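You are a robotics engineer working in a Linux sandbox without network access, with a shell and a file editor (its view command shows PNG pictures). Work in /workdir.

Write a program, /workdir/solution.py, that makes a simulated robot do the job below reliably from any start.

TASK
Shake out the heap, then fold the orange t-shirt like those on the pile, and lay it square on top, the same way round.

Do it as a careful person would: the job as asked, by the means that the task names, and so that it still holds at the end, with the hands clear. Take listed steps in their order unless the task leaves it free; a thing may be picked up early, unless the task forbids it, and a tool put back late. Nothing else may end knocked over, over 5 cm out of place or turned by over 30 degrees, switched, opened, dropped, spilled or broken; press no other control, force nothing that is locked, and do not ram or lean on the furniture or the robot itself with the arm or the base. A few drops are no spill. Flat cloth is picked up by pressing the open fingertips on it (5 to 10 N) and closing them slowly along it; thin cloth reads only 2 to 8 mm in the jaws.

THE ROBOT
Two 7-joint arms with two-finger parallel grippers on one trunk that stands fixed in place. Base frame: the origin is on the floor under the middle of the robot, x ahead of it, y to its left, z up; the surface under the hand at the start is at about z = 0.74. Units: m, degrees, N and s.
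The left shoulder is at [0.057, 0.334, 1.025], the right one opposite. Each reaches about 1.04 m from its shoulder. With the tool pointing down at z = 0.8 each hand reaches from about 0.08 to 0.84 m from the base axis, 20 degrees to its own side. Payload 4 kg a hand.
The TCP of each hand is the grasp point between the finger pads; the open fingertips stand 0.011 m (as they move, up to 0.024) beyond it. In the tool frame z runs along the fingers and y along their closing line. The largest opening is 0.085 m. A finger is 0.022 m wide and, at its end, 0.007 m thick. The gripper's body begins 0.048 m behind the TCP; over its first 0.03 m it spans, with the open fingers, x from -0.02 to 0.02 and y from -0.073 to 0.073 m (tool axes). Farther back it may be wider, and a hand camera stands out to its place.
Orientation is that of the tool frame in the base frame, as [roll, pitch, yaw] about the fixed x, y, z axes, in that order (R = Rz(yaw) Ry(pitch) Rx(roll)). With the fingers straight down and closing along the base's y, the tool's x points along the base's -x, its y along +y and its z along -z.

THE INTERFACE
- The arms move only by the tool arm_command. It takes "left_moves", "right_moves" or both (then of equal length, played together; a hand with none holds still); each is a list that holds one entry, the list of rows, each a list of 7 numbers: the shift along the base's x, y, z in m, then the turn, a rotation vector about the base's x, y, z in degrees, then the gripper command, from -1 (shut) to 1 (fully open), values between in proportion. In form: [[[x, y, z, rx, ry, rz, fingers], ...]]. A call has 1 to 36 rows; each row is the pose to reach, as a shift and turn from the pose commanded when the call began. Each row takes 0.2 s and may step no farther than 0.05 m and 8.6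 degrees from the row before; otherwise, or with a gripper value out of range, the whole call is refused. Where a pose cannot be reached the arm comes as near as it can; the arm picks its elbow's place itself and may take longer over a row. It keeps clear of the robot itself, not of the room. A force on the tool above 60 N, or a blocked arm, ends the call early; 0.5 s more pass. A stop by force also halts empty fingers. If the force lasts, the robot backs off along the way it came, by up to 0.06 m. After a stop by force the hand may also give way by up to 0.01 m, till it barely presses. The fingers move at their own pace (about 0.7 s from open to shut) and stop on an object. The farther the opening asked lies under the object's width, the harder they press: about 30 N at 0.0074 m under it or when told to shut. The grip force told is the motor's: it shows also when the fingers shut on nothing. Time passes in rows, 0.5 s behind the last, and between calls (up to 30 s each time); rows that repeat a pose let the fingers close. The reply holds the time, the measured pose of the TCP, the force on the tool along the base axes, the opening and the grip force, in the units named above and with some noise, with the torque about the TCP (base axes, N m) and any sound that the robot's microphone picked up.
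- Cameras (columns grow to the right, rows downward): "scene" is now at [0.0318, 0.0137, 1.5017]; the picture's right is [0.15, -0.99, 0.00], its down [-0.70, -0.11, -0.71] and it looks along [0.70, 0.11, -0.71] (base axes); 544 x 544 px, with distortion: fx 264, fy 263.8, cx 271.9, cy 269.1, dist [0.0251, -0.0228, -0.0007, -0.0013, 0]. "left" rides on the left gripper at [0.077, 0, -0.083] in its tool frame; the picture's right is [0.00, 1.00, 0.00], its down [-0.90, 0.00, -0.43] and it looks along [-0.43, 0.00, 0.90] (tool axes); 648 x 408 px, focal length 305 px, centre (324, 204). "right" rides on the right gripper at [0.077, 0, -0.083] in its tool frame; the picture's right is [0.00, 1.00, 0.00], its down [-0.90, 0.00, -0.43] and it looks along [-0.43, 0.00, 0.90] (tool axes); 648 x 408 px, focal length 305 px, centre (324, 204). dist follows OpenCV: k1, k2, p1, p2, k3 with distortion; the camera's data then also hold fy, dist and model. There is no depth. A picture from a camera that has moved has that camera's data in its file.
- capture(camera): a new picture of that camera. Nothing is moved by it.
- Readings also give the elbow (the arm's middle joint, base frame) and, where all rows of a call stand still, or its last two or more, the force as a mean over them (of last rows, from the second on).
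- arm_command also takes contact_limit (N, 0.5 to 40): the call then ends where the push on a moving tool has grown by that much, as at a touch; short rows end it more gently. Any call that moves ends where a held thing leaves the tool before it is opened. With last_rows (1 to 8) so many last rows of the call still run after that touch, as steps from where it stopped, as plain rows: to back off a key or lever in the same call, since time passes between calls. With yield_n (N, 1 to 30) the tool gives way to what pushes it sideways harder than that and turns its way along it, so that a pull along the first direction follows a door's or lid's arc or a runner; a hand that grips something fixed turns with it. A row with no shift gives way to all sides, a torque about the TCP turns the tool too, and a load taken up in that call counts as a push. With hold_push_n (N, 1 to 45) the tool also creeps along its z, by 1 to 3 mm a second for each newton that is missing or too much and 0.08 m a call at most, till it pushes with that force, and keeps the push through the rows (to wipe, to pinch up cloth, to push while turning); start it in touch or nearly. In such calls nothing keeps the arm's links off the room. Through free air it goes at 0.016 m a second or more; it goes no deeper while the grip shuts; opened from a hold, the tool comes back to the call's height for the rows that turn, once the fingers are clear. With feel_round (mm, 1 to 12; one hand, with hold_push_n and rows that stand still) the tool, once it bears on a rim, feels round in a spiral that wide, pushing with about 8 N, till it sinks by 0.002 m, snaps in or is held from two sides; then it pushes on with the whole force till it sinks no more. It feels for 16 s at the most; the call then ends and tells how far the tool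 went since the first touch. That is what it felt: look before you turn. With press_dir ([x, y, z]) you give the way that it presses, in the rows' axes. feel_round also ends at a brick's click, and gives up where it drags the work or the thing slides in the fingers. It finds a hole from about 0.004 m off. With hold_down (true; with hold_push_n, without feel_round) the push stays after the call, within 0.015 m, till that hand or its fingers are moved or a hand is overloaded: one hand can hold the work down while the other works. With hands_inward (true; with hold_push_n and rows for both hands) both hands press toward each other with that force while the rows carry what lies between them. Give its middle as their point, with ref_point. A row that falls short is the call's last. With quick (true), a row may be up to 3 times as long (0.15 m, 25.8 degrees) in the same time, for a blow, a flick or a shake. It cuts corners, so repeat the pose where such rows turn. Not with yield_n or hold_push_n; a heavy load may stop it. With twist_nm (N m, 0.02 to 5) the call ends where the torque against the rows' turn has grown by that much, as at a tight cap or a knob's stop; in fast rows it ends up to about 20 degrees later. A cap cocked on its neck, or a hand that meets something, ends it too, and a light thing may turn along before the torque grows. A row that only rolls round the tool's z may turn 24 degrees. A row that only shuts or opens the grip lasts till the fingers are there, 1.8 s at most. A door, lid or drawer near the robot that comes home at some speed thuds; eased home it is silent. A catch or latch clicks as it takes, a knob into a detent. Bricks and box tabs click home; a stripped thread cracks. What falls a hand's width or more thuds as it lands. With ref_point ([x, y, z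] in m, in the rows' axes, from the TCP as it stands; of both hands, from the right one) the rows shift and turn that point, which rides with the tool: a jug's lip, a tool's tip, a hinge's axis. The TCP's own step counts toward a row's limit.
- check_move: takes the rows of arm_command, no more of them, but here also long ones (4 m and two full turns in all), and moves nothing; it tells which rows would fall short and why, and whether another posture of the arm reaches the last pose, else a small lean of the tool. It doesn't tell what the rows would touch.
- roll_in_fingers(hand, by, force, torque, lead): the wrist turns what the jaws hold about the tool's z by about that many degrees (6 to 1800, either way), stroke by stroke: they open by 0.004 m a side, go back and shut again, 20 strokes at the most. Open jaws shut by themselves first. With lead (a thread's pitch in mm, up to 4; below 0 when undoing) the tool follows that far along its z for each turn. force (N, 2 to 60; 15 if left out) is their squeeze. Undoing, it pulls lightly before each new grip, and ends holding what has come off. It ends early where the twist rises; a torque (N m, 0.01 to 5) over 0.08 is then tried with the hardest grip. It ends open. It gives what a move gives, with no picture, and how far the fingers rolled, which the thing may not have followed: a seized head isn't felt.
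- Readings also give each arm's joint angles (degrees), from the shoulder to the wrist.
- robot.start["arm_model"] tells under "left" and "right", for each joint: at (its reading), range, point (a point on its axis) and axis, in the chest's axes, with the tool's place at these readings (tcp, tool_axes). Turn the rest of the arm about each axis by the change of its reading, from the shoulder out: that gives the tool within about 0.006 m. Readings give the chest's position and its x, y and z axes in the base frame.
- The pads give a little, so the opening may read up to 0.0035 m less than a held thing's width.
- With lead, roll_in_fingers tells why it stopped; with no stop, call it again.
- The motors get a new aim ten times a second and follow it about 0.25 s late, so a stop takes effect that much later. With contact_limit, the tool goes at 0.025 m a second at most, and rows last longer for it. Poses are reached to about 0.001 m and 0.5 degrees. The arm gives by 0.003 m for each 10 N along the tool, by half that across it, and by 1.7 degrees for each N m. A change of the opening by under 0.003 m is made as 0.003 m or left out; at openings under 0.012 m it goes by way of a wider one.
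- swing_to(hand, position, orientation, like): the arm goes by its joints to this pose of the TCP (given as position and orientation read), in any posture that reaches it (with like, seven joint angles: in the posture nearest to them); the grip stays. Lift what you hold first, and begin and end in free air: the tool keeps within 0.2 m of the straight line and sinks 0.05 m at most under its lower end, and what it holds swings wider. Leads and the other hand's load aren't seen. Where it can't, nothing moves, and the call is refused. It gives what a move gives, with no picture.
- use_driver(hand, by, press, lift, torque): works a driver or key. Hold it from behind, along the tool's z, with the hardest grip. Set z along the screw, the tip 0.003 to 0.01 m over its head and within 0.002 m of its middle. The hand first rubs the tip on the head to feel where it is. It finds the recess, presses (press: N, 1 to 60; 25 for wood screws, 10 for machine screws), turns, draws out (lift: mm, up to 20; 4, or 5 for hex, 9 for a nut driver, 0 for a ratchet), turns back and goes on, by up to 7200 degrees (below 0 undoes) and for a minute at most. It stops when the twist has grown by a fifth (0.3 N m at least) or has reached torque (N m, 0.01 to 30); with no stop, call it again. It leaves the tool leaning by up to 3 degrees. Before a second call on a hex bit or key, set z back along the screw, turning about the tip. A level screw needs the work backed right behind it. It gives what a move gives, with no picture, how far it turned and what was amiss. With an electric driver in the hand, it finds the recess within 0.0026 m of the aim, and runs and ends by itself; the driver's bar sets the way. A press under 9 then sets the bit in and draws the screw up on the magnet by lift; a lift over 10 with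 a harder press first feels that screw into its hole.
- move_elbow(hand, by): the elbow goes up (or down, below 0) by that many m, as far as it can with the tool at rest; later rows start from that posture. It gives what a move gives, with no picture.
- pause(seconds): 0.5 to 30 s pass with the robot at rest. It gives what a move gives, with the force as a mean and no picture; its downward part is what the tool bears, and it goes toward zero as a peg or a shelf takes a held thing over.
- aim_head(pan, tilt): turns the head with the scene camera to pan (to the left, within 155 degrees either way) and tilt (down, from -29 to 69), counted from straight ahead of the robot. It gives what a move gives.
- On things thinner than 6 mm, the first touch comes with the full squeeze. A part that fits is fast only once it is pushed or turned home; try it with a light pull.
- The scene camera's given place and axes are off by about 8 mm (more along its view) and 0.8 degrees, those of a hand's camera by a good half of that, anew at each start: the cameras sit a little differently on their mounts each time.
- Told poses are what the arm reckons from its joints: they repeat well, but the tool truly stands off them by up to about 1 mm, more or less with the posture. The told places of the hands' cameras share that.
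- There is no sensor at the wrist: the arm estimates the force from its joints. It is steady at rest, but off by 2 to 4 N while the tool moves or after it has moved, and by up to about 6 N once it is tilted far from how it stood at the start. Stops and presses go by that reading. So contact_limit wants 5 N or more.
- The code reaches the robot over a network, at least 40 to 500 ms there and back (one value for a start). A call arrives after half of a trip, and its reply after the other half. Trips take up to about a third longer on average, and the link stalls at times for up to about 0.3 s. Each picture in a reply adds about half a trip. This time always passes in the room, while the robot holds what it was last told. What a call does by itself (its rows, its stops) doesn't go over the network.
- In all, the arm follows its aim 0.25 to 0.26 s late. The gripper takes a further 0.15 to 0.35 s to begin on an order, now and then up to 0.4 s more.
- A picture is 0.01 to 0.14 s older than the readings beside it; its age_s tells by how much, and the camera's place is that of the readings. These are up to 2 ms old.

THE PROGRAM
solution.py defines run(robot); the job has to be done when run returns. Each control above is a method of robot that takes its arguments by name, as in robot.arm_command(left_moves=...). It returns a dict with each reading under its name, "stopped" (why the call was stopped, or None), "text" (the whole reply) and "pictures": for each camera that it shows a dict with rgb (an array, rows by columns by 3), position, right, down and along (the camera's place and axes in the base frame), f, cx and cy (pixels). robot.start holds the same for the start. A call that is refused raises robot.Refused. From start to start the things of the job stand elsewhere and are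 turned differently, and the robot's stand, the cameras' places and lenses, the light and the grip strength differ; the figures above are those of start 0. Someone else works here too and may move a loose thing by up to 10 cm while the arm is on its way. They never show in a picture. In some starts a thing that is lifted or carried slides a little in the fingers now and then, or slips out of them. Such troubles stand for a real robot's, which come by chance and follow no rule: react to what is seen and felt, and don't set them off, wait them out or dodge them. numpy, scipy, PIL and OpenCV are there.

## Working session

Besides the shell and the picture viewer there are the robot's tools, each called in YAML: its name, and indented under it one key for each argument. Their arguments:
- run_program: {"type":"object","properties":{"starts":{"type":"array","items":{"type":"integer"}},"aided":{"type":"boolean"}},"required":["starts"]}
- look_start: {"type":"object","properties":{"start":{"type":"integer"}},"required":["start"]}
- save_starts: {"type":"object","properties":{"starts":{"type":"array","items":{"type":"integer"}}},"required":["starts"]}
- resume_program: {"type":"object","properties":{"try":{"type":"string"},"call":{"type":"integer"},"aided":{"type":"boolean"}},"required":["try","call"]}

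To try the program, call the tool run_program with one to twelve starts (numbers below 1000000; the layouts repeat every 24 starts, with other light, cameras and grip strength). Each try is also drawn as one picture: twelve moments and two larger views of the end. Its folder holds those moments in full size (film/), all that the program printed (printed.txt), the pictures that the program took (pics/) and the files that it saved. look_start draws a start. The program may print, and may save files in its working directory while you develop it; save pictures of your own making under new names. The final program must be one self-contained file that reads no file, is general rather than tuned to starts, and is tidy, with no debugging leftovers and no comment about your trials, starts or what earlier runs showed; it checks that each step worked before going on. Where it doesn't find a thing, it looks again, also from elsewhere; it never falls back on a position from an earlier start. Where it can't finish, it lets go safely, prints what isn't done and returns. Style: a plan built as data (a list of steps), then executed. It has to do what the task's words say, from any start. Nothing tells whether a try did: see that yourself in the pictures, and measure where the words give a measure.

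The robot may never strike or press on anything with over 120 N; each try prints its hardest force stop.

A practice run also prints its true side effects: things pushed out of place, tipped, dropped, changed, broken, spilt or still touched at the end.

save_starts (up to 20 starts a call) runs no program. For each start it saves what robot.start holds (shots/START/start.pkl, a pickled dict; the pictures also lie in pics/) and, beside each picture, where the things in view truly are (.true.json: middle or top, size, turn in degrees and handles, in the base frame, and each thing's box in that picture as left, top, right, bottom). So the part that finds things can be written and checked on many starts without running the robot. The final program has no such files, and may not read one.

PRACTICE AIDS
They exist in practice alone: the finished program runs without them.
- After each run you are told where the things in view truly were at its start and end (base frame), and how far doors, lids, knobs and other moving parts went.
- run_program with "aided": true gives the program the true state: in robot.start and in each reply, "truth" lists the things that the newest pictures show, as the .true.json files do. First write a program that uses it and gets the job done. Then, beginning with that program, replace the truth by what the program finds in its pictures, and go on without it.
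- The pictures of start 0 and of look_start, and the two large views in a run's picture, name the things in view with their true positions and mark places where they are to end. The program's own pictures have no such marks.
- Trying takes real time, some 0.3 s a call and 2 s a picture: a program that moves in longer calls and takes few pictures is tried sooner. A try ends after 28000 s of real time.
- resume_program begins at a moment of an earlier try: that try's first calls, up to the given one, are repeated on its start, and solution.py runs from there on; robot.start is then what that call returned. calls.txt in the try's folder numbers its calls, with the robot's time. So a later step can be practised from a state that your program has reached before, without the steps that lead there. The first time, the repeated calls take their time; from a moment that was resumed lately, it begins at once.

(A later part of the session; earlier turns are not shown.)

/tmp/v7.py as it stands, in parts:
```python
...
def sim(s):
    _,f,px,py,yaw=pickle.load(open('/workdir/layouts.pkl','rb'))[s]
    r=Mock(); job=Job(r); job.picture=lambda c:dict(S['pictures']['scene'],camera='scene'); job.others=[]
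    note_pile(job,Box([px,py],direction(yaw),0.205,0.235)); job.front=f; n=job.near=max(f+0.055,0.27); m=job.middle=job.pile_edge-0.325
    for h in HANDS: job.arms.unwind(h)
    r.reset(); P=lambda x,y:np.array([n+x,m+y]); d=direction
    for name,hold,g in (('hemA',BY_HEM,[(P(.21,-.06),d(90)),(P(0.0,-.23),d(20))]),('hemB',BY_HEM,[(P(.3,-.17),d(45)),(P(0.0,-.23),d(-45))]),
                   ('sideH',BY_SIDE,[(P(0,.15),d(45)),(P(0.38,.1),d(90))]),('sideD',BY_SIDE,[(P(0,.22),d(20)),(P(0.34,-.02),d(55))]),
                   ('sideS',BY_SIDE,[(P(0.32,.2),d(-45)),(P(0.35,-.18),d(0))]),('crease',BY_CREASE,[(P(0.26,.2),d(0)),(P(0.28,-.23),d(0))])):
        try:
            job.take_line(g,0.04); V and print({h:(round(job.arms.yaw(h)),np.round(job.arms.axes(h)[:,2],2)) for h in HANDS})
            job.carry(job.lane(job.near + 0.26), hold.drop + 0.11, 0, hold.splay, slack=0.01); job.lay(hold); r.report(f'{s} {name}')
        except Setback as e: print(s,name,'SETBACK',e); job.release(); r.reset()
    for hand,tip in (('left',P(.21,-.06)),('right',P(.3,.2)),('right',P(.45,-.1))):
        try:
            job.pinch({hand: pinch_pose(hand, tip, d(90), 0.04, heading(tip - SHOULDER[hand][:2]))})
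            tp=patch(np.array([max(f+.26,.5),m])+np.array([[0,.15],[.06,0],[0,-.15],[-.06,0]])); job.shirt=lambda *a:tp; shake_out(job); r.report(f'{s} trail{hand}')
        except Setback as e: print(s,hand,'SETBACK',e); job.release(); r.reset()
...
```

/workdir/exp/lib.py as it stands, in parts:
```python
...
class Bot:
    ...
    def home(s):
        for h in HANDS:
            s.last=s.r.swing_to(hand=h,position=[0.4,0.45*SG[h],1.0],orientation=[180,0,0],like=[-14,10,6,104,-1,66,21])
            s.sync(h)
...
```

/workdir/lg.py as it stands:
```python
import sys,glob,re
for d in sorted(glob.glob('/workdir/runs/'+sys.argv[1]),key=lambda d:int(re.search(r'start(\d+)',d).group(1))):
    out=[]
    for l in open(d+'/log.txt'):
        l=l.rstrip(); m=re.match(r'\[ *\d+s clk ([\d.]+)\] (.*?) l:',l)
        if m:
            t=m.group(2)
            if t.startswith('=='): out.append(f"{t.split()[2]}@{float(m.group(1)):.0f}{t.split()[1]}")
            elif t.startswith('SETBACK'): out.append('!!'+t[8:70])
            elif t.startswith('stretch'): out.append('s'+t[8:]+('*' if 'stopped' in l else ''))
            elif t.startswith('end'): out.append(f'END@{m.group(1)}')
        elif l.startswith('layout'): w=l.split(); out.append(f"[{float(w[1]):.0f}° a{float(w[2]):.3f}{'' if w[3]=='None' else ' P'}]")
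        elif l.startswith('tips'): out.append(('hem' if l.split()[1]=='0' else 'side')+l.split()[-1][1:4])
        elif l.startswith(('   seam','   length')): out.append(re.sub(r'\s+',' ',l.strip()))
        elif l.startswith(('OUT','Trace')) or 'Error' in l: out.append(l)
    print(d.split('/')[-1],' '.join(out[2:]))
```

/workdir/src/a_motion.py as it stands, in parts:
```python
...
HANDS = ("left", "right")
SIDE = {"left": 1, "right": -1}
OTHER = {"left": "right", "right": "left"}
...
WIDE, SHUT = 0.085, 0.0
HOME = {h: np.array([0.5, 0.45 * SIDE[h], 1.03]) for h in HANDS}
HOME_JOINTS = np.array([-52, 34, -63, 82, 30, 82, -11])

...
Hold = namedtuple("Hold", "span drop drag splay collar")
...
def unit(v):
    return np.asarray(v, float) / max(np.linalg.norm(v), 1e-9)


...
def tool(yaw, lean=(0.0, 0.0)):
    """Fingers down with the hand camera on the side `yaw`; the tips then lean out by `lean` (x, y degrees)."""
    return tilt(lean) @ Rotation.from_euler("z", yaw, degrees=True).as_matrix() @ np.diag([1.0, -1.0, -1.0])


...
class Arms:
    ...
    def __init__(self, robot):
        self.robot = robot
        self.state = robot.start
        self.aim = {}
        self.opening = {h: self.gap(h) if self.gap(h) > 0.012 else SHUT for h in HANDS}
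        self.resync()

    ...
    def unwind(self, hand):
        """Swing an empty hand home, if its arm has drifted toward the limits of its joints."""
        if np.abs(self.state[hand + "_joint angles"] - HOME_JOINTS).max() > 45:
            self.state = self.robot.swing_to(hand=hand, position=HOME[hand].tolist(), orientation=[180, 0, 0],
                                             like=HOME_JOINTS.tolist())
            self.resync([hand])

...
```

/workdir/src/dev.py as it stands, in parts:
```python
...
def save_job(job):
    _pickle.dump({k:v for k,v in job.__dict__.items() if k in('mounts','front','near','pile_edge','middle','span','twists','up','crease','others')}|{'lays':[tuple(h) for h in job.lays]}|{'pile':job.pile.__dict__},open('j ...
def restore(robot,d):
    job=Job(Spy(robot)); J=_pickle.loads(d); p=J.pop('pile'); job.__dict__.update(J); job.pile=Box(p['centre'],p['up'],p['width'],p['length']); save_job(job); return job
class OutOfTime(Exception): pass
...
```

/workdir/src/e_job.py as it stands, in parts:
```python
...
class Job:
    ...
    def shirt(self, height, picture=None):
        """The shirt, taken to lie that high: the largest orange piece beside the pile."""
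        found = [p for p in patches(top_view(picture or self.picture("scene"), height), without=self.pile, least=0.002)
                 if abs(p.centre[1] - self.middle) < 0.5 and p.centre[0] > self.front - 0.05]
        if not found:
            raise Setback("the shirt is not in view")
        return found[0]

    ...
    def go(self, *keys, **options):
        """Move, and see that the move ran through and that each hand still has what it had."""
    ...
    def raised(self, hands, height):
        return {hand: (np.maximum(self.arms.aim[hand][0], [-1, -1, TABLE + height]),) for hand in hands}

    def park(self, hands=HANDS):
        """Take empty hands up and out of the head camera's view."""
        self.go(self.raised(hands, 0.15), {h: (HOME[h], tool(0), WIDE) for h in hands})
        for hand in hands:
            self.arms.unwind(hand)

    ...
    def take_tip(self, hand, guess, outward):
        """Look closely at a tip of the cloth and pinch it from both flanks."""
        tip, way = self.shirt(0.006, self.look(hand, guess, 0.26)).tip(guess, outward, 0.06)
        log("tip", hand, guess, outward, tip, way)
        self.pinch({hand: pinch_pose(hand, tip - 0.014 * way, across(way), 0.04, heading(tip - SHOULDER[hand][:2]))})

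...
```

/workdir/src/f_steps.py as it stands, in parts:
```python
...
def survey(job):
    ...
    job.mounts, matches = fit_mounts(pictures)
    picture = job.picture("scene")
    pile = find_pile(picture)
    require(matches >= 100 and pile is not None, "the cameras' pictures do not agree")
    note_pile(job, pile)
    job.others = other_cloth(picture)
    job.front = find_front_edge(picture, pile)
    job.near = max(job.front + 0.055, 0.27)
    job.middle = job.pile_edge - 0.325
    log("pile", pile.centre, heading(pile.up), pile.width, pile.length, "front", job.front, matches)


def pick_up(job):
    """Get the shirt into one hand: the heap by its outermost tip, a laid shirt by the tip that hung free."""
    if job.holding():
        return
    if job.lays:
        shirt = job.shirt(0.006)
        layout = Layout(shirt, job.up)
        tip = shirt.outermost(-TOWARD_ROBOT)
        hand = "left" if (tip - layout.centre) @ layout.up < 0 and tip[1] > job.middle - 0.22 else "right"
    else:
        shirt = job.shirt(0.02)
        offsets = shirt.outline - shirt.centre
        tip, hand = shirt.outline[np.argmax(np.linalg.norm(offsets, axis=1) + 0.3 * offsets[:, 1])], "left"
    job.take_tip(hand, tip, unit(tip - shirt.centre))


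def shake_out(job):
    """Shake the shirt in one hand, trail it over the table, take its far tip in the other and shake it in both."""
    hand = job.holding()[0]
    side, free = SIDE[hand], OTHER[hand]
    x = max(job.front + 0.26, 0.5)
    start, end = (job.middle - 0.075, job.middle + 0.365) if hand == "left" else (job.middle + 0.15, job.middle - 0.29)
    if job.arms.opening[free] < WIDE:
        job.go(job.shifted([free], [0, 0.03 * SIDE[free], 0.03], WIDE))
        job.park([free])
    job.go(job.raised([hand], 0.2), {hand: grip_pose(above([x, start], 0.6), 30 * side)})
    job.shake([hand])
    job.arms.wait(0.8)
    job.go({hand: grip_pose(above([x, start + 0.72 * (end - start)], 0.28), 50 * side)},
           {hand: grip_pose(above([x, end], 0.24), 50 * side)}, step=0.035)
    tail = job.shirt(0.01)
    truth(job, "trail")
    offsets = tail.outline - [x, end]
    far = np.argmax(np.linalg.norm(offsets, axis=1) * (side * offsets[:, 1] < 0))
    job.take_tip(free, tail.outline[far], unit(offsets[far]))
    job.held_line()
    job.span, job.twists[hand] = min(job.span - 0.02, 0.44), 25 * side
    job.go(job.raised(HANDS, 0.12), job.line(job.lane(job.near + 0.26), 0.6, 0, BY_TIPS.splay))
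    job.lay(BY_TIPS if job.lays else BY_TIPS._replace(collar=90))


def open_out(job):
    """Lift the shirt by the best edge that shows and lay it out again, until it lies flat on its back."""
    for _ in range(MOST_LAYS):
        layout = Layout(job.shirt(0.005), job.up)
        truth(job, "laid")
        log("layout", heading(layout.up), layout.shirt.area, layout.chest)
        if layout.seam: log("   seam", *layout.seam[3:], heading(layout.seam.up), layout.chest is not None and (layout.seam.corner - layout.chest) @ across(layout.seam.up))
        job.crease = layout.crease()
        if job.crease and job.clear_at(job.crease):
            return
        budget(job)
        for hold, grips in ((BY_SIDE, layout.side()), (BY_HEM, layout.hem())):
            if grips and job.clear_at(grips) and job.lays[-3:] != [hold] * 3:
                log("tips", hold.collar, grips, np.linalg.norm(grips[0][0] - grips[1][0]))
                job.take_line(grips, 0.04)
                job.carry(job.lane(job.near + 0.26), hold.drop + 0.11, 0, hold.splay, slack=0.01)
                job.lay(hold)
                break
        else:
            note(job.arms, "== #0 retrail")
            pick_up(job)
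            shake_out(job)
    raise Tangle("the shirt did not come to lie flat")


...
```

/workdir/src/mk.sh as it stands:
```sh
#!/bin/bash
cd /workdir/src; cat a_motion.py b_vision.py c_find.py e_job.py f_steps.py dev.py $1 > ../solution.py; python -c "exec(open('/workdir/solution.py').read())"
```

```bash
cd /workdir/src; cat > /tmp/ed.py <<'Q'
def sub(f,a,b):
    f='/workdir/src/'+f; s=open(f).read(); assert s.count(a)==1,(f,a,s.count(a)); open(f,'w').write(s.replace(a,b))
def between(f,a,b,new):
    f='/workdir/src/'+f; s=open(f).read(); i=s.index(a); j=s.index(b,i) if b else len(s); open(f,'w').write(s[:i]+new+s[j:])
Q
python - <<'Q'
exec(open('/tmp/ed.py').read())
sub('e_job.py','''        self.go(self.raised(hands, 0.15), {h: (HOME[h], tool(0), WIDE) for h in hands})
        for hand in hands:
            self.arms.unwind(hand)''','''        self.go(self.raised(hands, 0.15), {h: (self.arms.home[h], tool(0), WIDE) for h in hands})
        for hand in hands:
            self.arms.unwind(hand)''')
sub('a_motion.py','        self.aim = {}\n','        self.aim, self.home = {}, {h: np.array([0.5, 0.45 * SIDE[h], 1.03]) for h in HANDS}\n')
sub('a_motion.py','HOME = {h: np.array([0.5, 0.45 * SIDE[h], 1.03]) for h in HANDS}\n','')
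sub('a_motion.py','position=HOME[hand].tolist()','position=self.home[hand].tolist()')
sub('f_steps.py','''    job.middle = job.pile_edge - 0.325
''','''    job.middle = job.pile_edge - 0.325
    job.arms.home["right"][1] = min(job.middle - 0.32, -0.45)
''')
sub('f_steps.py','''    job.take_tip(hand, tip, unit(tip - shirt.centre))''','''    job.park([OTHER[hand]])
    job.take_tip(hand, tip, unit(tip - shirt.centre))''')
sub('dev.py',"save_job(job); return job","job.lays=[Hold(*h) for h in job.lays]; job.arms.home['right'][1]=min(job.middle-0.32,-0.45); save_job(job); return job")
Q
./mk.sh t2.py; cd ..; sed -i "s/    r.reset(); P=/    job.arms.home['right'][1]=min(m-.32,-.45); r.reset(); P=/" /tmp/v7.py; python /tmp/v7.py '[16,7]' | cut -c1-50
```

```text
16 hemA    err  0 near0.110 rad0.23 L -56:58 29:78
16 hemB SETBACK the cloth lies out of reach
16 sideH   err  0 near0.130 rad0.22 L -56:30 41:74
16 sideD   err  0 near0.200 rad0.22 L -56:19 41:76
16 sideS   err  0 near0.217 rad0.23 L -54:28 36:79
16 crease  err  0 near0.195 rad0.22 L -52:23 47:86
16 trailleft err  0 near0.139 rad0.23 L -56:58 29:
16 trailright err  0 near0.237 rad0.21 L -58:29 39
16 trailright err  0 near0.237 rad0.21 L -58:29 40
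7 hemA     err  0 near0.096 rad0.25 L -56:54 30:77
7 hemB SETBACK the cloth lies out of reach
7 sideH    err  0 near0.134 rad0.22 L -57:24 41:74
7 sideD    err  0 near0.219 rad0.22 L -56:13 42:77
7 sideS    err  0 near0.221 rad0.25 L -54:23 36:79
7 crease   err  0 near0.225 rad0.23 L -53:19 47:86
7 trailleft err  0 near0.134 rad0.25 L -56:54 29:7
7 trailright err  0 near0.280 rad0.23 L -58:23 40:
7 trailright err  0 near0.280 rad0.23 L -58:23 40:
```

run_program:
  starts: [0,2,4,5,8,13,14,16,18,20,21,22]
  aided: true

```text
start 0: the program ran to its end; ended at 322 s after 138 calls; force stops 0; side effects: none; picture: runs/017_start0/film.png
truly, at the start (base frame, m): orange t-shirt middle [0.6, 0.022, 0.772], its own corners (two of the hem, then the upper outer ends) [[0.638, -0.027, 0.742], [0.6, 0.039, 0.741], [0.622, 0.132, 0.747], [0.67, 0.05, 0.753]], the middle of its top edge [0.625, 0.141, 0.744], 19% lying open; folded orange t-shirt middle [0.508, 0.322, 0.771], turned -79.0 degrees; folded orange t-shirt middle [0.519, 0.335, 0.75], turned -81.0 degrees
truly, at the end (base frame, m): orange t-shirt middle [0.547, -0.139, 0.745], its own corners (two of the hem, then the upper outer ends) [[0.335, -0.299, 0.752], [0.326, 0.036, 0.765], [0.709, 0.027, 0.76], [0.644, -0.404, 0.744]], the middle of its top edge [0.766, -0.149, 0.745], 88% lying open; folded orange t-shirt middle [0.508, 0.322, 0.771], turned -79.0 degrees; folded orange t-shirt middle [0.519, 0.335, 0.75], turned -81.0 degrees; blue case middle [0.445, -0.615, 0.755], turned -90.0 degrees; green towel middle [0.726, -0.498, 0.758], its own corners [[0.632, -0.483, 0.741], [0.651, -0.561, 0.741], [0.822, -0.48, 0.741], [0.708, -0.356, 0.744]], 31% lying open;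 spare battery middle [0.6, -0.671, 0.769], turned -78.0 degrees; smoke stopper middle [0.685, -0.667, 0.763], turned -86.0 degrees; propeller tool middle [0.6, -0.743, 0.765], turned -102.0 degrees; action camera middle [0.685, -0.737, 0.761], turned -94.0 degrees; white basket middle [0.82, 0.32, 0.77], turned -90.0 degrees
truly, parts that move: light switch rocker turns from -7 (shut) to 7 (open) degrees: 7 at the start, 7 to 7 on the way, 7 at the end

start 2: the program ran to its end; ended at 323 s after 128 calls; force stops 0; side effects: none; picture: runs/017_start2/film.png
truly, at the start (base frame, m): orange t-shirt middle [0.573, -0.111, 0.772], its own corners (two of the hem, then the upper outer ends) [[0.595, -0.169, 0.742], [0.579, -0.094, 0.741], [0.628, -0.013, 0.747], [0.649, -0.105, 0.753]], the middle of its top edge [0.633, -0.005, 0.744], 19% lying open; folded orange t-shirt middle [0.465, 0.232, 0.771], turned -101.0 degrees; folded orange t-shirt middle [0.474, 0.228, 0.75], turned -104.0 degrees; green towel middle [0.676, -0.598, 0.758], its own corners [[0.581, -0.583, 0.741], [0.6, -0.661, 0.741], [0.771, -0.581, 0.741], [0.657, -0.457, 0.744]], 31% lying open
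truly, at the end (base frame, m): orange t-shirt middle [0.42, -0.209, 0.748], its own corners (two of the hem, then the upper outer ends) [[0.556, -0.168, 0.754], [0.329, 0.012, 0.757], [0.593, -0.089, 0.747], [0.293, -0.467, 0.76]], the middle of its top edge [0.518, -0.344, 0.744], 56% lying open; green towel middle [0.676, -0.598, 0.758], its own corners [[0.581, -0.583, 0.741], [0.6, -0.661, 0.741], [0.771, -0.581, 0.741], [0.657, -0.457, 0.744]], 31% lying open; folded orange t-shirt middle [0.465, 0.232, 0.771], turned -101.0 degrees; folded orange t-shirt middle [0.474, 0.228, 0.75], turned -104.0 degrees; spare battery middle [0.55, -0.771, 0.769], turned -78.0 degrees; blue case middle [0.395, -0.715, 0.755], turned -90.0 degrees; smoke stopper middle [0.635, -0.767, 0.763], turned -86.0 degrees; propeller tool middle [0.55, -0.843, 0.765], turned -102.0 degrees; action camera middle [0.635, -0.837, 0.761], turned -94.0 degrees; white basket middle [0.77, 0.22, 0.77], turned -90.0 degrees
truly, parts that move: light switch rocker turns from -7 (shut) to 7 (open) degrees: 7 at the start, 7 to 7 on the way, 7 at the end

start 4: the program ran to its end; ended at 301 s after 125 calls; force stops 0; side effects: none; picture: runs/017_start4/film.png
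truly, at the start (base frame, m): orange t-shirt middle [0.485, -0.121, 0.772], its own corners (two of the hem, then the upper outer ends) [[0.51, -0.177, 0.742], [0.49, -0.104, 0.741], [0.535, -0.02, 0.747], [0.56, -0.112, 0.753]], the middle of its top edge [0.54, -0.012, 0.744], 19% lying open; folded orange t-shirt middle [0.433, 0.251, 0.771], turned -87.0 degrees; folded orange t-shirt middle [0.443, 0.257, 0.75], turned -90.0 degrees; white basket middle [0.72, 0.22, 0.77], turned -90.0 degrees
truly, at the end (base frame, m): orange t-shirt middle [0.401, -0.206, 0.744], its own corners (two of the hem, then the upper outer ends) [[0.24, 0.032, 0.755], [0.536, 0.057, 0.742], [0.652, -0.293, 0.741], [0.337, -0.353, 0.749]], the middle of its top edge [0.403, -0.422, 0.742], 85% lying open; green towel middle [0.626, -0.598, 0.758], its own corners [[0.532, -0.583, 0.741], [0.551, -0.661, 0.741], [0.722, -0.58, 0.741], [0.608, -0.457, 0.744]], 31% lying open; folded orange t-shirt middle [0.433, 0.251, 0.771], turned -87.0 degrees; folded orange t-shirt middle [0.443, 0.257, 0.75], turned -90.0 degrees; spare battery middle [0.5, -0.771, 0.769], turned -78.0 degrees; smoke stopper middle [0.585, -0.767, 0.763], turned -86.0 degrees; blue case middle [0.345, -0.715, 0.755], turned -90.0 degrees; white basket middle [0.72, 0.22, 0.77], turned -90.0 degrees; propeller tool middle [0.5, -0.843, 0.765], turned -102.0 degrees; action camera middle [0.585, -0.837, 0.761], turned -94.0 degrees
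truly, parts that move: light switch rocker turns from -7 (shut) to 7 (open) degrees: 7 at the start, 7 to 7 on the way, 7 at the end

start 5: the program ran to its end; ended at 318 s after 138 calls; force stops 0; side effects: none; picture: runs/017_start5/film.png
truly, at the start (base frame, m): orange t-shirt middle [0.417, 0.017, 0.772], its own corners (two of the hem, then the upper outer ends) [[0.47, -0.015, 0.742], [0.411, 0.033, 0.741], [0.398, 0.127, 0.747], [0.472, 0.068, 0.753]], the middle of its top edge [0.397, 0.137, 0.744], 18% lying open; folded orange t-shirt middle [0.413, 0.347, 0.771], turned -90.0 degrees; folded orange t-shirt middle [0.422, 0.35, 0.75], turned -92.0 degrees; white basket middle [0.72, 0.32, 0.77], turned -90.0 degrees; green towel middle [0.626, -0.498, 0.758], its own corners [[0.532, -0.483, 0.741], [0.551, -0.561, 0.741], [0.722, -0.48, 0.741], [0.608, -0.357, 0.744]], 31% lying open; light switch rocker middle [0.885, 0.35, 1.193], turned to 7.0 degrees (shut -7.0, open 7.0)
truly, at the end (base frame, m): orange t-shirt middle [0.319, -0.108, 0.746], its own corners (two of the hem, then the upper outer ends) [[0.392, 0.161, 0.748], [0.331, 0.122, 0.752], [0.376, -0.261, 0.753], [0.538, -0.206, 0.741]], the middle of its top edge [0.275, -0.327, 0.742], 63% lying open; folded orange t-shirt middle [0.413, 0.347, 0.771], turned -90.0 degrees; green towel middle [0.626, -0.498, 0.758], its own corners [[0.532, -0.483, 0.741], [0.551, -0.561, 0.741], [0.722, -0.48, 0.741], [0.608, -0.357, 0.744]], 31% lying open; folded orange t-shirt middle [0.422, 0.35, 0.75], turned -92.0 degrees; spare battery middle [0.5, -0.671, 0.769], turned -78.0 degrees; smoke stopper middle [0.585, -0.667, 0.763], turned -86.0 degrees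; white basket middle [0.72, 0.32, 0.77], turned -90.0 degrees; blue case middle [0.345, -0.615, 0.755], turned -90.0 degrees; propeller tool middle [0.5, -0.743, 0.765], turned -102.0 degrees; action camera middle [0.585, -0.737, 0.761], turned -94.0 degrees; light switch rocker middle [0.885, 0.35, 1.193], turned to 7.0 degrees (shut -7.0, open 7.0)
truly, parts that move: light switch rocker turns from -7 (shut) to 7 (open) degrees: 7 at the start, 7 to 7 on the way, 7 at the end

start 8: the program ran to its end; ended at 314 s after 137 calls; force stops 0; side effects: none; picture: runs/017_start8/film.png
truly, at the start (base frame, m): orange t-shirt middle [0.513, 0.078, 0.772], its own corners (two of the hem, then the upper outer ends) [[0.539, 0.022, 0.742], [0.518, 0.094, 0.741], [0.561, 0.179, 0.747], [0.588, 0.088, 0.753]], the middle of its top edge [0.565, 0.188, 0.744], 19% lying open; folded orange t-shirt middle [0.523, 0.379, 0.771], turned -76.0 degrees; folded orange t-shirt middle [0.534, 0.392, 0.75], turned -78.0 degrees
truly, at the end (base frame, m): orange t-shirt middle [0.457, -0.077, 0.75], its own corners (two of the hem, then the upper outer ends) [[0.381, 0.03, 0.741], [0.344, 0.171, 0.75], [0.678, 0.028, 0.745], [0.338, -0.322, 0.754]], the middle of its top edge [0.567, -0.227, 0.742], 59% lying open; folded orange t-shirt middle [0.523, 0.379, 0.771], turned -76.0 degrees; folded orange t-shirt middle [0.534, 0.392, 0.75], turned -78.0 degrees; blue case middle [0.445, -0.565, 0.755], turned -90.0 degrees; spare battery middle [0.6, -0.621, 0.769], turned -78.0 degrees; green towel middle [0.726, -0.447, 0.757], its own corners [[0.631, -0.433, 0.741], [0.651, -0.511, 0.741], [0.822, -0.43, 0.741], [0.726, -0.294, 0.743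]], 32% lying open; smoke stopper middle [0.685, -0.617, 0.763], turned -86.0 degrees; propeller tool middle [0.6, -0.693, 0.765], turned -102.0 degrees; action camera middle [0.685, -0.687, 0.761], turned -94.0 degrees; white basket middle [0.82, 0.37, 0.77], turned -90.0 degrees
truly, parts that move: light switch rocker turns from -7 (shut) to 7 (open) degrees: 7 at the start, 7 to 7 on the way, 7 at the end

start 13: the program ran to its end; ended at 409 s after 178 calls; force stops 0; side effects: none; picture: runs/017_start13/film.png
truly, at the start (base frame, m): orange t-shirt middle [0.571, -0.15, 0.772], its own corners (two of the hem, then the upper outer ends) [[0.617, -0.191, 0.742], [0.569, -0.132, 0.741], [0.575, -0.037, 0.747], [0.635, -0.11, 0.753]], the middle of its top edge [0.576, -0.028, 0.744], 19% lying open; folded orange t-shirt middle [0.514, 0.192, 0.771], turned -96.0 degrees; folded orange t-shirt middle [0.523, 0.19, 0.75], turned -99.0 degrees
truly, at the end (base frame, m): orange t-shirt middle [0.498, 0.192, 0.797], its own corners (two of the hem, then the upper outer ends) [[0.578, 0.24, 0.795], [0.549, 0.103, 0.785], [0.533, 0.207, 0.793], [0.558, 0.134, 0.81]], the middle of its top edge [0.625, 0.186, 0.786], 28% lying open; folded orange t-shirt middle [0.514, 0.192, 0.771], turned -96.0 degrees; blue case middle [0.495, -0.765, 0.755], turned -90.0 degrees; green towel middle [0.776, -0.648, 0.758], its own corners [[0.682, -0.633, 0.741], [0.701, -0.711, 0.741], [0.872, -0.63, 0.741], [0.758, -0.507, 0.744]], 31% lying open; spare battery middle [0.65, -0.821, 0.769], turned -78.0 degrees; smoke stopper middle [0.735, -0.817, 0.763], turned -86.0 degrees
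truly, parts that move: light switch rocker turns from -7 (shut) to 7 (open) degrees: 7 at the start, 7 to 7 on the way, 7 at the end

start 14: the program ran to its end; ended at 323 s after 129 calls; force stops 0; side effects: none; picture: runs/017_start14/film.png
truly, at the start (base frame, m): orange t-shirt middle [0.596, -0.09, 0.772], its own corners (two of the hem, then the upper outer ends) [[0.634, -0.139, 0.742], [0.597, -0.073, 0.741], [0.621, 0.019, 0.747], [0.667, -0.064, 0.753]], the middle of its top edge [0.624, 0.028, 0.744], 19% lying open; folded orange t-shirt middle [0.48, 0.217, 0.771], turned -89.0 degrees; folded orange t-shirt middle [0.489, 0.222, 0.75], turned -91.0 degrees
truly, at the end (base frame, m): orange t-shirt middle [0.401, -0.166, 0.751], its own corners (two of the hem, then the upper outer ends) [[0.334, -0.451, 0.758], [0.402, -0.185, 0.743], [0.437, 0.041, 0.741], [0.561, -0.183, 0.741]], the middle of its top edge [0.35, 0.0, 0.742], 38% lying open; folded orange t-shirt middle [0.48, 0.217, 0.771], turned -89.0 degrees; green towel middle [0.726, -0.598, 0.758], its own corners [[0.632, -0.583, 0.741], [0.651, -0.661, 0.741], [0.822, -0.58, 0.741], [0.708, -0.457, 0.744]], 31% lying open; folded orange t-shirt middle [0.489, 0.222, 0.75], turned -91.0 degrees; blue case middle [0.445, -0.715, 0.755], turned -90.0 degrees; spare battery middle [0.6, -0.771, 0.769], turned -78.0 degrees; smoke stopper middle [0.685, -0.767, 0.763], turned -86.0 degrees; propeller tool middle [0.6, -0.843, 0.765], turned -102.0 degrees; action camera middle [0.685, -0.837, 0.761], turned -94.0 degrees
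truly, parts that move: light switch rocker turns from -7 (shut) to 7 (open) degrees: 7 at the start, 7 to 7 on the way, 7 at the end

start 16: the program ran to its end; ended at 405 s after 180 calls; force stops 0; side effects: none; picture: runs/017_start16/film.png
truly, at the start (base frame, m): orange t-shirt middle [0.546, -0.152, 0.772], its own corners (two of the hem, then the upper outer ends) [[0.578, -0.204, 0.742], [0.549, -0.135, 0.741], [0.581, -0.045, 0.747], [0.619, -0.132, 0.753]], the middle of its top edge [0.585, -0.036, 0.744], 19% lying open; folded orange t-shirt middle [0.48, 0.157, 0.771], turned -86.0 degrees; folded orange t-shirt middle [0.491, 0.164, 0.75], turned -89.0 degrees; white basket middle [0.77, 0.17, 0.77], turned -90.0 degrees
truly, at the end (base frame, m): orange t-shirt middle [0.462, 0.162, 0.794], its own corners (two of the hem, then the upper outer ends) [[0.574, 0.232, 0.79], [0.563, 0.083, 0.788], [0.509, 0.205, 0.789], [0.518, 0.111, 0.808]], the middle of its top edge [0.579, 0.176, 0.783], 27% lying open; green towel middle [0.676, -0.648, 0.758], its own corners [[0.582, -0.633, 0.741], [0.601, -0.711, 0.741], [0.772, -0.63, 0.741], [0.658, -0.507, 0.744]], 31% lying open; spare battery middle [0.55, -0.821, 0.769], turned -78.0 degrees; blue case middle [0.395, -0.765, 0.755], turned -90.0 degrees; smoke stopper middle [0.635, -0.817, 0.763], turned -86.0 degrees; folded orange t-shirt middle [0.48, 0.157, 0.771], turned -86.0 degrees; folded orange t-shirt middle [0.491, 0.164, 0.75], turned -89.0 degrees; propeller tool middle [0.55, -0.893, 0.765], turned -102.0 degrees; action camera middle [0.635, -0.887, 0.761], turned -94.0 degrees
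truly, parts that move: light switch rocker turns from -7 (shut) to 7 (open) degrees: 7 at the start, 7 to 7 on the way, 7 at the end

start 18: the program ran to its end; ended at 305 s after 112 calls; force stops 0; side effects: none; picture: runs/017_start18/film.png
truly, at the start (base frame, m): orange t-shirt middle [0.51, 0.0, 0.772], its own corners (two of the hem, then the upper outer ends) [[0.555, -0.042, 0.742], [0.509, 0.018, 0.741], [0.517, 0.112, 0.747], [0.576, 0.038, 0.753]], the middle of its top edge [0.518, 0.122, 0.744], 19% lying open; folded orange t-shirt middle [0.461, 0.267, 0.771], turned -94.0 degrees; folded orange t-shirt middle [0.47, 0.267, 0.75], turned -96.0 degrees
truly, at the end (base frame, m): orange t-shirt middle [0.356, -0.211, 0.747], its own corners (two of the hem, then the upper outer ends) [[0.282, 0.071, 0.742], [0.555, -0.078, 0.752], [0.441, -0.449, 0.75], [0.475, -0.185, 0.754]], the middle of its top edge [0.284, -0.396, 0.746], 59% lying open; folded orange t-shirt middle [0.461, 0.267, 0.771], turned -94.0 degrees; green towel middle [0.676, -0.548, 0.758], its own corners [[0.582, -0.533, 0.741], [0.601, -0.611, 0.741], [0.772, -0.53, 0.741], [0.658, -0.407, 0.744]], 31% lying open; folded orange t-shirt middle [0.47, 0.267, 0.75], turned -96.0 degrees; spare battery middle [0.55, -0.721, 0.769], turned -78.0 degrees; blue case middle [0.395, -0.665, 0.755], turned -90.0 degrees; smoke stopper middle [0.635, -0.717, 0.763], turned -86.0 degrees; propeller tool middle [0.55, -0.793, 0.765], turned -102.0 degrees; action camera middle [0.635, -0.787, 0.761], turned -94.0 degrees; white basket middle [0.77, 0.27, 0.77], turned -90.0 degrees
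truly, parts that move: light switch rocker turns from -7 (shut) to 7 (open) degrees: 7 at the start, 7 to 7 on the way, 7 at the end

start 20: the program ran to its end; ended at 343 s after 137 calls; force stops 0; side effects: none; picture: runs/017_start20/film.png
truly, at the start (base frame, m): orange t-shirt middle [0.619, -0.069, 0.772], its own corners (two of the hem, then the upper outer ends) [[0.666, -0.109, 0.742], [0.616, -0.052, 0.741], [0.62, 0.043, 0.747], [0.682, -0.028, 0.753]], the middle of its top edge [0.62, 0.052, 0.744], 19% lying open; folded orange t-shirt middle [0.493, 0.257, 0.771], turned -87.0 degrees; folded orange t-shirt middle [0.503, 0.263, 0.75], turned -89.0 degrees
truly, at the end (base frame, m): orange t-shirt middle [0.471, -0.176, 0.748], its own corners (two of the hem, then the upper outer ends) [[0.593, -0.121, 0.755], [0.339, 0.059, 0.748], [0.682, -0.063, 0.743], [0.324, -0.423, 0.753]], the middle of its top edge [0.572, -0.323, 0.742], 59% lying open; folded orange t-shirt middle [0.493, 0.257, 0.771], turned -87.0 degrees; folded orange t-shirt middle [0.503, 0.263, 0.75], turned -89.0 degrees; blue case middle [0.445, -0.665, 0.755], turned -90.0 degrees; green towel middle [0.726, -0.547, 0.757], its own corners [[0.631, -0.533, 0.741], [0.651, -0.611, 0.741], [0.822, -0.53, 0.741], [0.706, -0.408, 0.744]], 31% lying open; spare battery middle [0.6, -0.721, 0.769], turned -78.0 degrees; smoke stopper middle [0.685, -0.717, 0.763], turned -86.0 degrees; propeller tool middle [0.6, -0.793, 0.765], turned -102.0 degrees; action camera middle [0.685, -0.787, 0.761], turned -94.0 degrees
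truly, parts that move: light switch rocker turns from -7 (shut) to 7 (open) degrees: 7 at the start, 7 to 7 on the way, 7 at the end

start 21: the program ran to its end; ended at 297 s after 129 calls; force stops 0; side effects: none; picture: runs/017_start21/film.png
truly, at the start (base frame, m): orange t-shirt middle [0.614, -0.018, 0.772], its own corners (two of the hem, then the upper outer ends) [[0.662, -0.056, 0.742], [0.61, -0.001, 0.741], [0.609, 0.094, 0.747], [0.675, 0.026, 0.753]], the middle of its top edge [0.609, 0.104, 0.744], 19% lying open; folded orange t-shirt middle [0.566, 0.328, 0.771], turned -84.0 degrees; folded orange t-shirt middle [0.578, 0.337, 0.75], turned -86.0 degrees
truly, at the end (base frame, m): orange t-shirt middle [0.55, 0.317, 0.798], its own corners (two of the hem, then the upper outer ends) [[0.659, 0.383, 0.784], [0.628, 0.271, 0.785], [0.588, 0.347, 0.789], [0.605, 0.27, 0.813]], the middle of its top edge [0.678, 0.337, 0.783], 26% lying open; folded orange t-shirt middle [0.566, 0.328, 0.771], turned -84.0 degrees; folded orange t-shirt middle [0.578, 0.337, 0.75], turned -86.0 degrees; blue case middle [0.495, -0.615, 0.755], turned -90.0 degrees; spare battery middle [0.65, -0.671, 0.769], turned -78.0 degrees; green towel middle [0.776, -0.498, 0.758], its own corners [[0.681, -0.483, 0.741], [0.7, -0.561, 0.741], [0.871, -0.481, 0.741], [0.757, -0.357, 0.744]], 31% lying open; smoke stopper middle [0.735, -0.667, 0.763], turned -86.0 degrees; propeller tool middle [0.65, -0.743, 0.765], turned -102.0 degrees
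truly, parts that move: light switch rocker turns from -7 (shut) to 7 (open) degrees: 7 at the start, 7 to 7 on the way, 7 at the end

start 22: the program ran to its end; ended at 351 s after 163 calls; force stops 0; side effects: none; picture: runs/017_start22/film.png
truly, at the start (base frame, m): orange t-shirt middle [0.613, -0.07, 0.772], its own corners (two of the hem, then the upper outer ends) [[0.667, -0.1, 0.742], [0.607, -0.054, 0.741], [0.591, 0.04, 0.747], [0.667, -0.017, 0.753]], the middle of its top edge [0.589, 0.049, 0.744], 19% lying open; folded orange t-shirt middle [0.546, 0.26, 0.771], turned -93.0 degrees; folded orange t-shirt middle [0.555, 0.261, 0.75], turned -96.0 degrees
truly, at the end (base frame, m): orange t-shirt middle [0.503, -0.183, 0.748], its own corners (two of the hem, then the upper outer ends) [[0.636, -0.136, 0.749], [0.373, 0.072, 0.751], [0.712, -0.071, 0.741], [0.368, -0.43, 0.76]], the middle of its top edge [0.606, -0.33, 0.742], 60% lying open; folded orange t-shirt middle [0.546, 0.26, 0.771], turned -93.0 degrees; folded orange t-shirt middle [0.555, 0.261, 0.75], turned -96.0 degrees; blue case middle [0.495, -0.665, 0.755], turned -90.0 degrees; spare battery middle [0.65, -0.721, 0.769], turned -78.0 degrees; green towel middle [0.776, -0.548, 0.758], its own corners [[0.681, -0.533, 0.741], [0.7, -0.611, 0.741], [0.871, -0.531, 0.741], [0.757, -0.407, 0.744]], 31% lying open; smoke stopper middle [0.735, -0.717, 0.763], turned -86.0 degrees; propeller tool middle [0.65, -0.793, 0.765], turned -102.0 degrees
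truly, parts that move: light switch rocker turns from -7 (shut) to 7 (open) degrees: 7 at the start, 7 to 7 on the way, 7 at the end
```

```bash
cd /workdir; python vw.py '017_*' laid 10 0.0033; python lg.py '017_*' 2>&1 | sed 's/shake_out/sh/g; s/open_out/oo/g'
```

```text
017_start0 sh@68#32 s0.435* oo@119#50 [90° a0.103] retrail@119#0 s0.462 [-84° a0.091] retrail@176#0 s0.463 [36° a0.099] retrail@233#0 s0.462 [174° a0.128] hem.32 s0.322 [-6° a0.161] seam 0.0042 0.4520 0.1484 0.0000 False OUT OF TIME
017_start2 sh@72#32 s0.458 oo@126#50 [114° a0.139] hem.32 !!#51 the cloth lies out of reach pick_up@132#54 sh@143#60 s0.459 oo@191#78 [-30° a0.117 P] seam 0.0061 0.4751 0.1709 -30.9638 0.1748 side.42 !!#82 the cloth slipped out of the fingers pick_up@203#82 sh@203#82 s0.460 oo@260#102 [-48° a0.113] seam 0.0183 0.3786 0.2803 -20.3764 False retrail@260#0 s0.459 [-36° a0.112] seam 0.0151 0.4266 0.1783 -26.5651 False OUT OF TIME
017_start4 sh@69#32 s0.458 oo@122#50 [78° a0.073] retrail@122#0 s0.460 [-138° a0.082] hem.25 s0.293* [6° a0.143] seam 0.0063 0.2260 0.0050 -24.1932 False retrail@212#0 s0.461 [-120° a0.110] seam 0.0083 0.4179 0.1143 -120.3112 False side.39 s0.401 [-84° a0.152] seam 0.0102 0.4701 0.1094 -87.7094 False OUT OF TIME
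017_start5 sh@65#32 s0.457 oo@118#50 [90° a0.103] retrail@118#0 s0.460 [-174° a0.124] hem.32 s0.319 [-12° a0.175] hem.29 s0.320 [-6° a0.170] hem.30 s0.320 [0° a0.171] retrail@262#0 s0.428* [-84° a0.116] seam 0.0025 0.4681 0.1560 -80.0362 False OUT OF TIME
017_start8 sh@64#32 s0.343* oo@113#50 [96° a0.107] hem.24 s0.250* [0° a0.152 P] seam 0.0077 0.4644 0.1242 0.7639 0.1746 fold_first_side@146#63 !!#66 the cloth slipped out of the fingers pick_up@153#66 sh@153#66 s0.459 oo@205#86 [-96° a0.139] seam 0.0570 0.2485 0.0197 -126.5911 False retrail@205#0 s0.401* [-48° a0.094] retrail@257#0 s0.459 [-48° a0.107] seam 0.0085 0.4297 0.1877 -28.6105 False OUT OF TIME
017_start13 sh@60#31 s0.457 oo@110#49 [90° a0.103] retrail@110#0 s0.419* [180° a0.114] hem.30 s0.318 [0° a0.145] retrail@198#0 s0.459 [-108° a0.117] seam 0.0048 0.3761 0.2270 -99.0903 False side.43 [-96° a0.117] seam 0.0044 0.4715 0.1307 -92.2906 False side.39 s0.399 [-84° a0.153 P] seam 0.0061 0.4731 0.1207 -86.1859 0.1482 fold_first_side@317#136 s0.439 fold_second_side@344#147 fold_in_half@360#154 stack@380#163 inspect@405#174 END@409.1
017_start14 sh@69#32 s0.459 oo@120#50 [108° a0.131] hem.31 !!#51 the cloth lies out of reach pick_up@124#54 sh@134#60 !!#70 the cloth slipped out of the fingers pick_up@164#70 sh@164#70 s0.460 oo@218#90 [-138° a0.071] hem.27 s0.319 [24° a0.080] hem.36 !!#109 the cloth slipped out of the fingers pick_up@267#109 sh@267#109 s0.460 oo@323#129 OUT OF TIME
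017_start16 sh@65#32 s0.458 oo@115#50 [90° a0.108] retrail@115#0 s0.459 [-132° a0.078] retrail@169#0 s0.460 [-120° a0.088 P] retrail@223#0 s0.460 [-174° a0.126] hem.32 s0.321 [6° a0.171 P] seam 0.0004 0.4912 0.1206 3.8141 0.1639 fold_first_side@305#138 s0.456 fold_second_side@334#149 fold_in_half@352#156 stack@374#165 inspect@400#176 END@405.4
017_start18 sh@76#32 s0.435* oo@132#50 [96° a0.118] hem.25 s0.320 [-6° a0.131 P] hem.28 s0.300* [0° a0.139 P] hem.27 s0.298* [6° a0.149 P] retrail@239#0 s0.462 [-120° a0.105] seam 0.0122 0.3973 0.1354 -122.0054 False OUT OF TIME
017_start20 sh@71#32 s0.428* oo@124#50 [90° a0.094] retrail@124#0 s0.460 [180° a0.128] hem.30 s0.320 [0° a0.158] hem.29 s0.319 [0° a0.159] seam 0.0038 0.4441 0.1431 6.8428 False side.38 s0.400 [-84° a0.141 P] retrail@282#0 s0.461 [-48° a0.104] seam 0.0059 0.4084 0.2024 -25.5297 False OUT OF TIME
017_start21 sh@62#32 s0.459 oo@111#50 [102° a0.119] hem.27 s0.299* [0° a0.136 P] seam 0.0034 0.4238 0.1614 1.5275 0.2002 side.38 s0.403 [-90° a0.159] seam 0.0136 0.4528 0.1661 -75.4111 False side.40 s0.402 [-90° a0.158 P] seam 0.0015 0.4665 0.1468 -87.7094 0.1771 fold_first_side@203#87 s0.444 fold_second_side@230#98 fold_in_half@247#105 stack@270#114 inspect@294#125 END@296.9
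017_start22 sh@61#32 s0.456 oo@109#50 [84° a0.081] retrail@109#0 s0.460 [-138° a0.076] retrail@161#0 s0.460 [-48° a0.087 P] retrail@210#0 s0.460 [-48° a0.102] seam 0.0150 0.4018 0.1692 -30.5792 False side.36 s0.399 [-66° a0.114 P] seam 0.0112 0.2906 0.3723 -10.4375 0.2482 retrail@296#0 s0.460 [-48° a0.102] seam 0.0070 0.4195 0.1803 -30.6997 False OUT OF TIME
```

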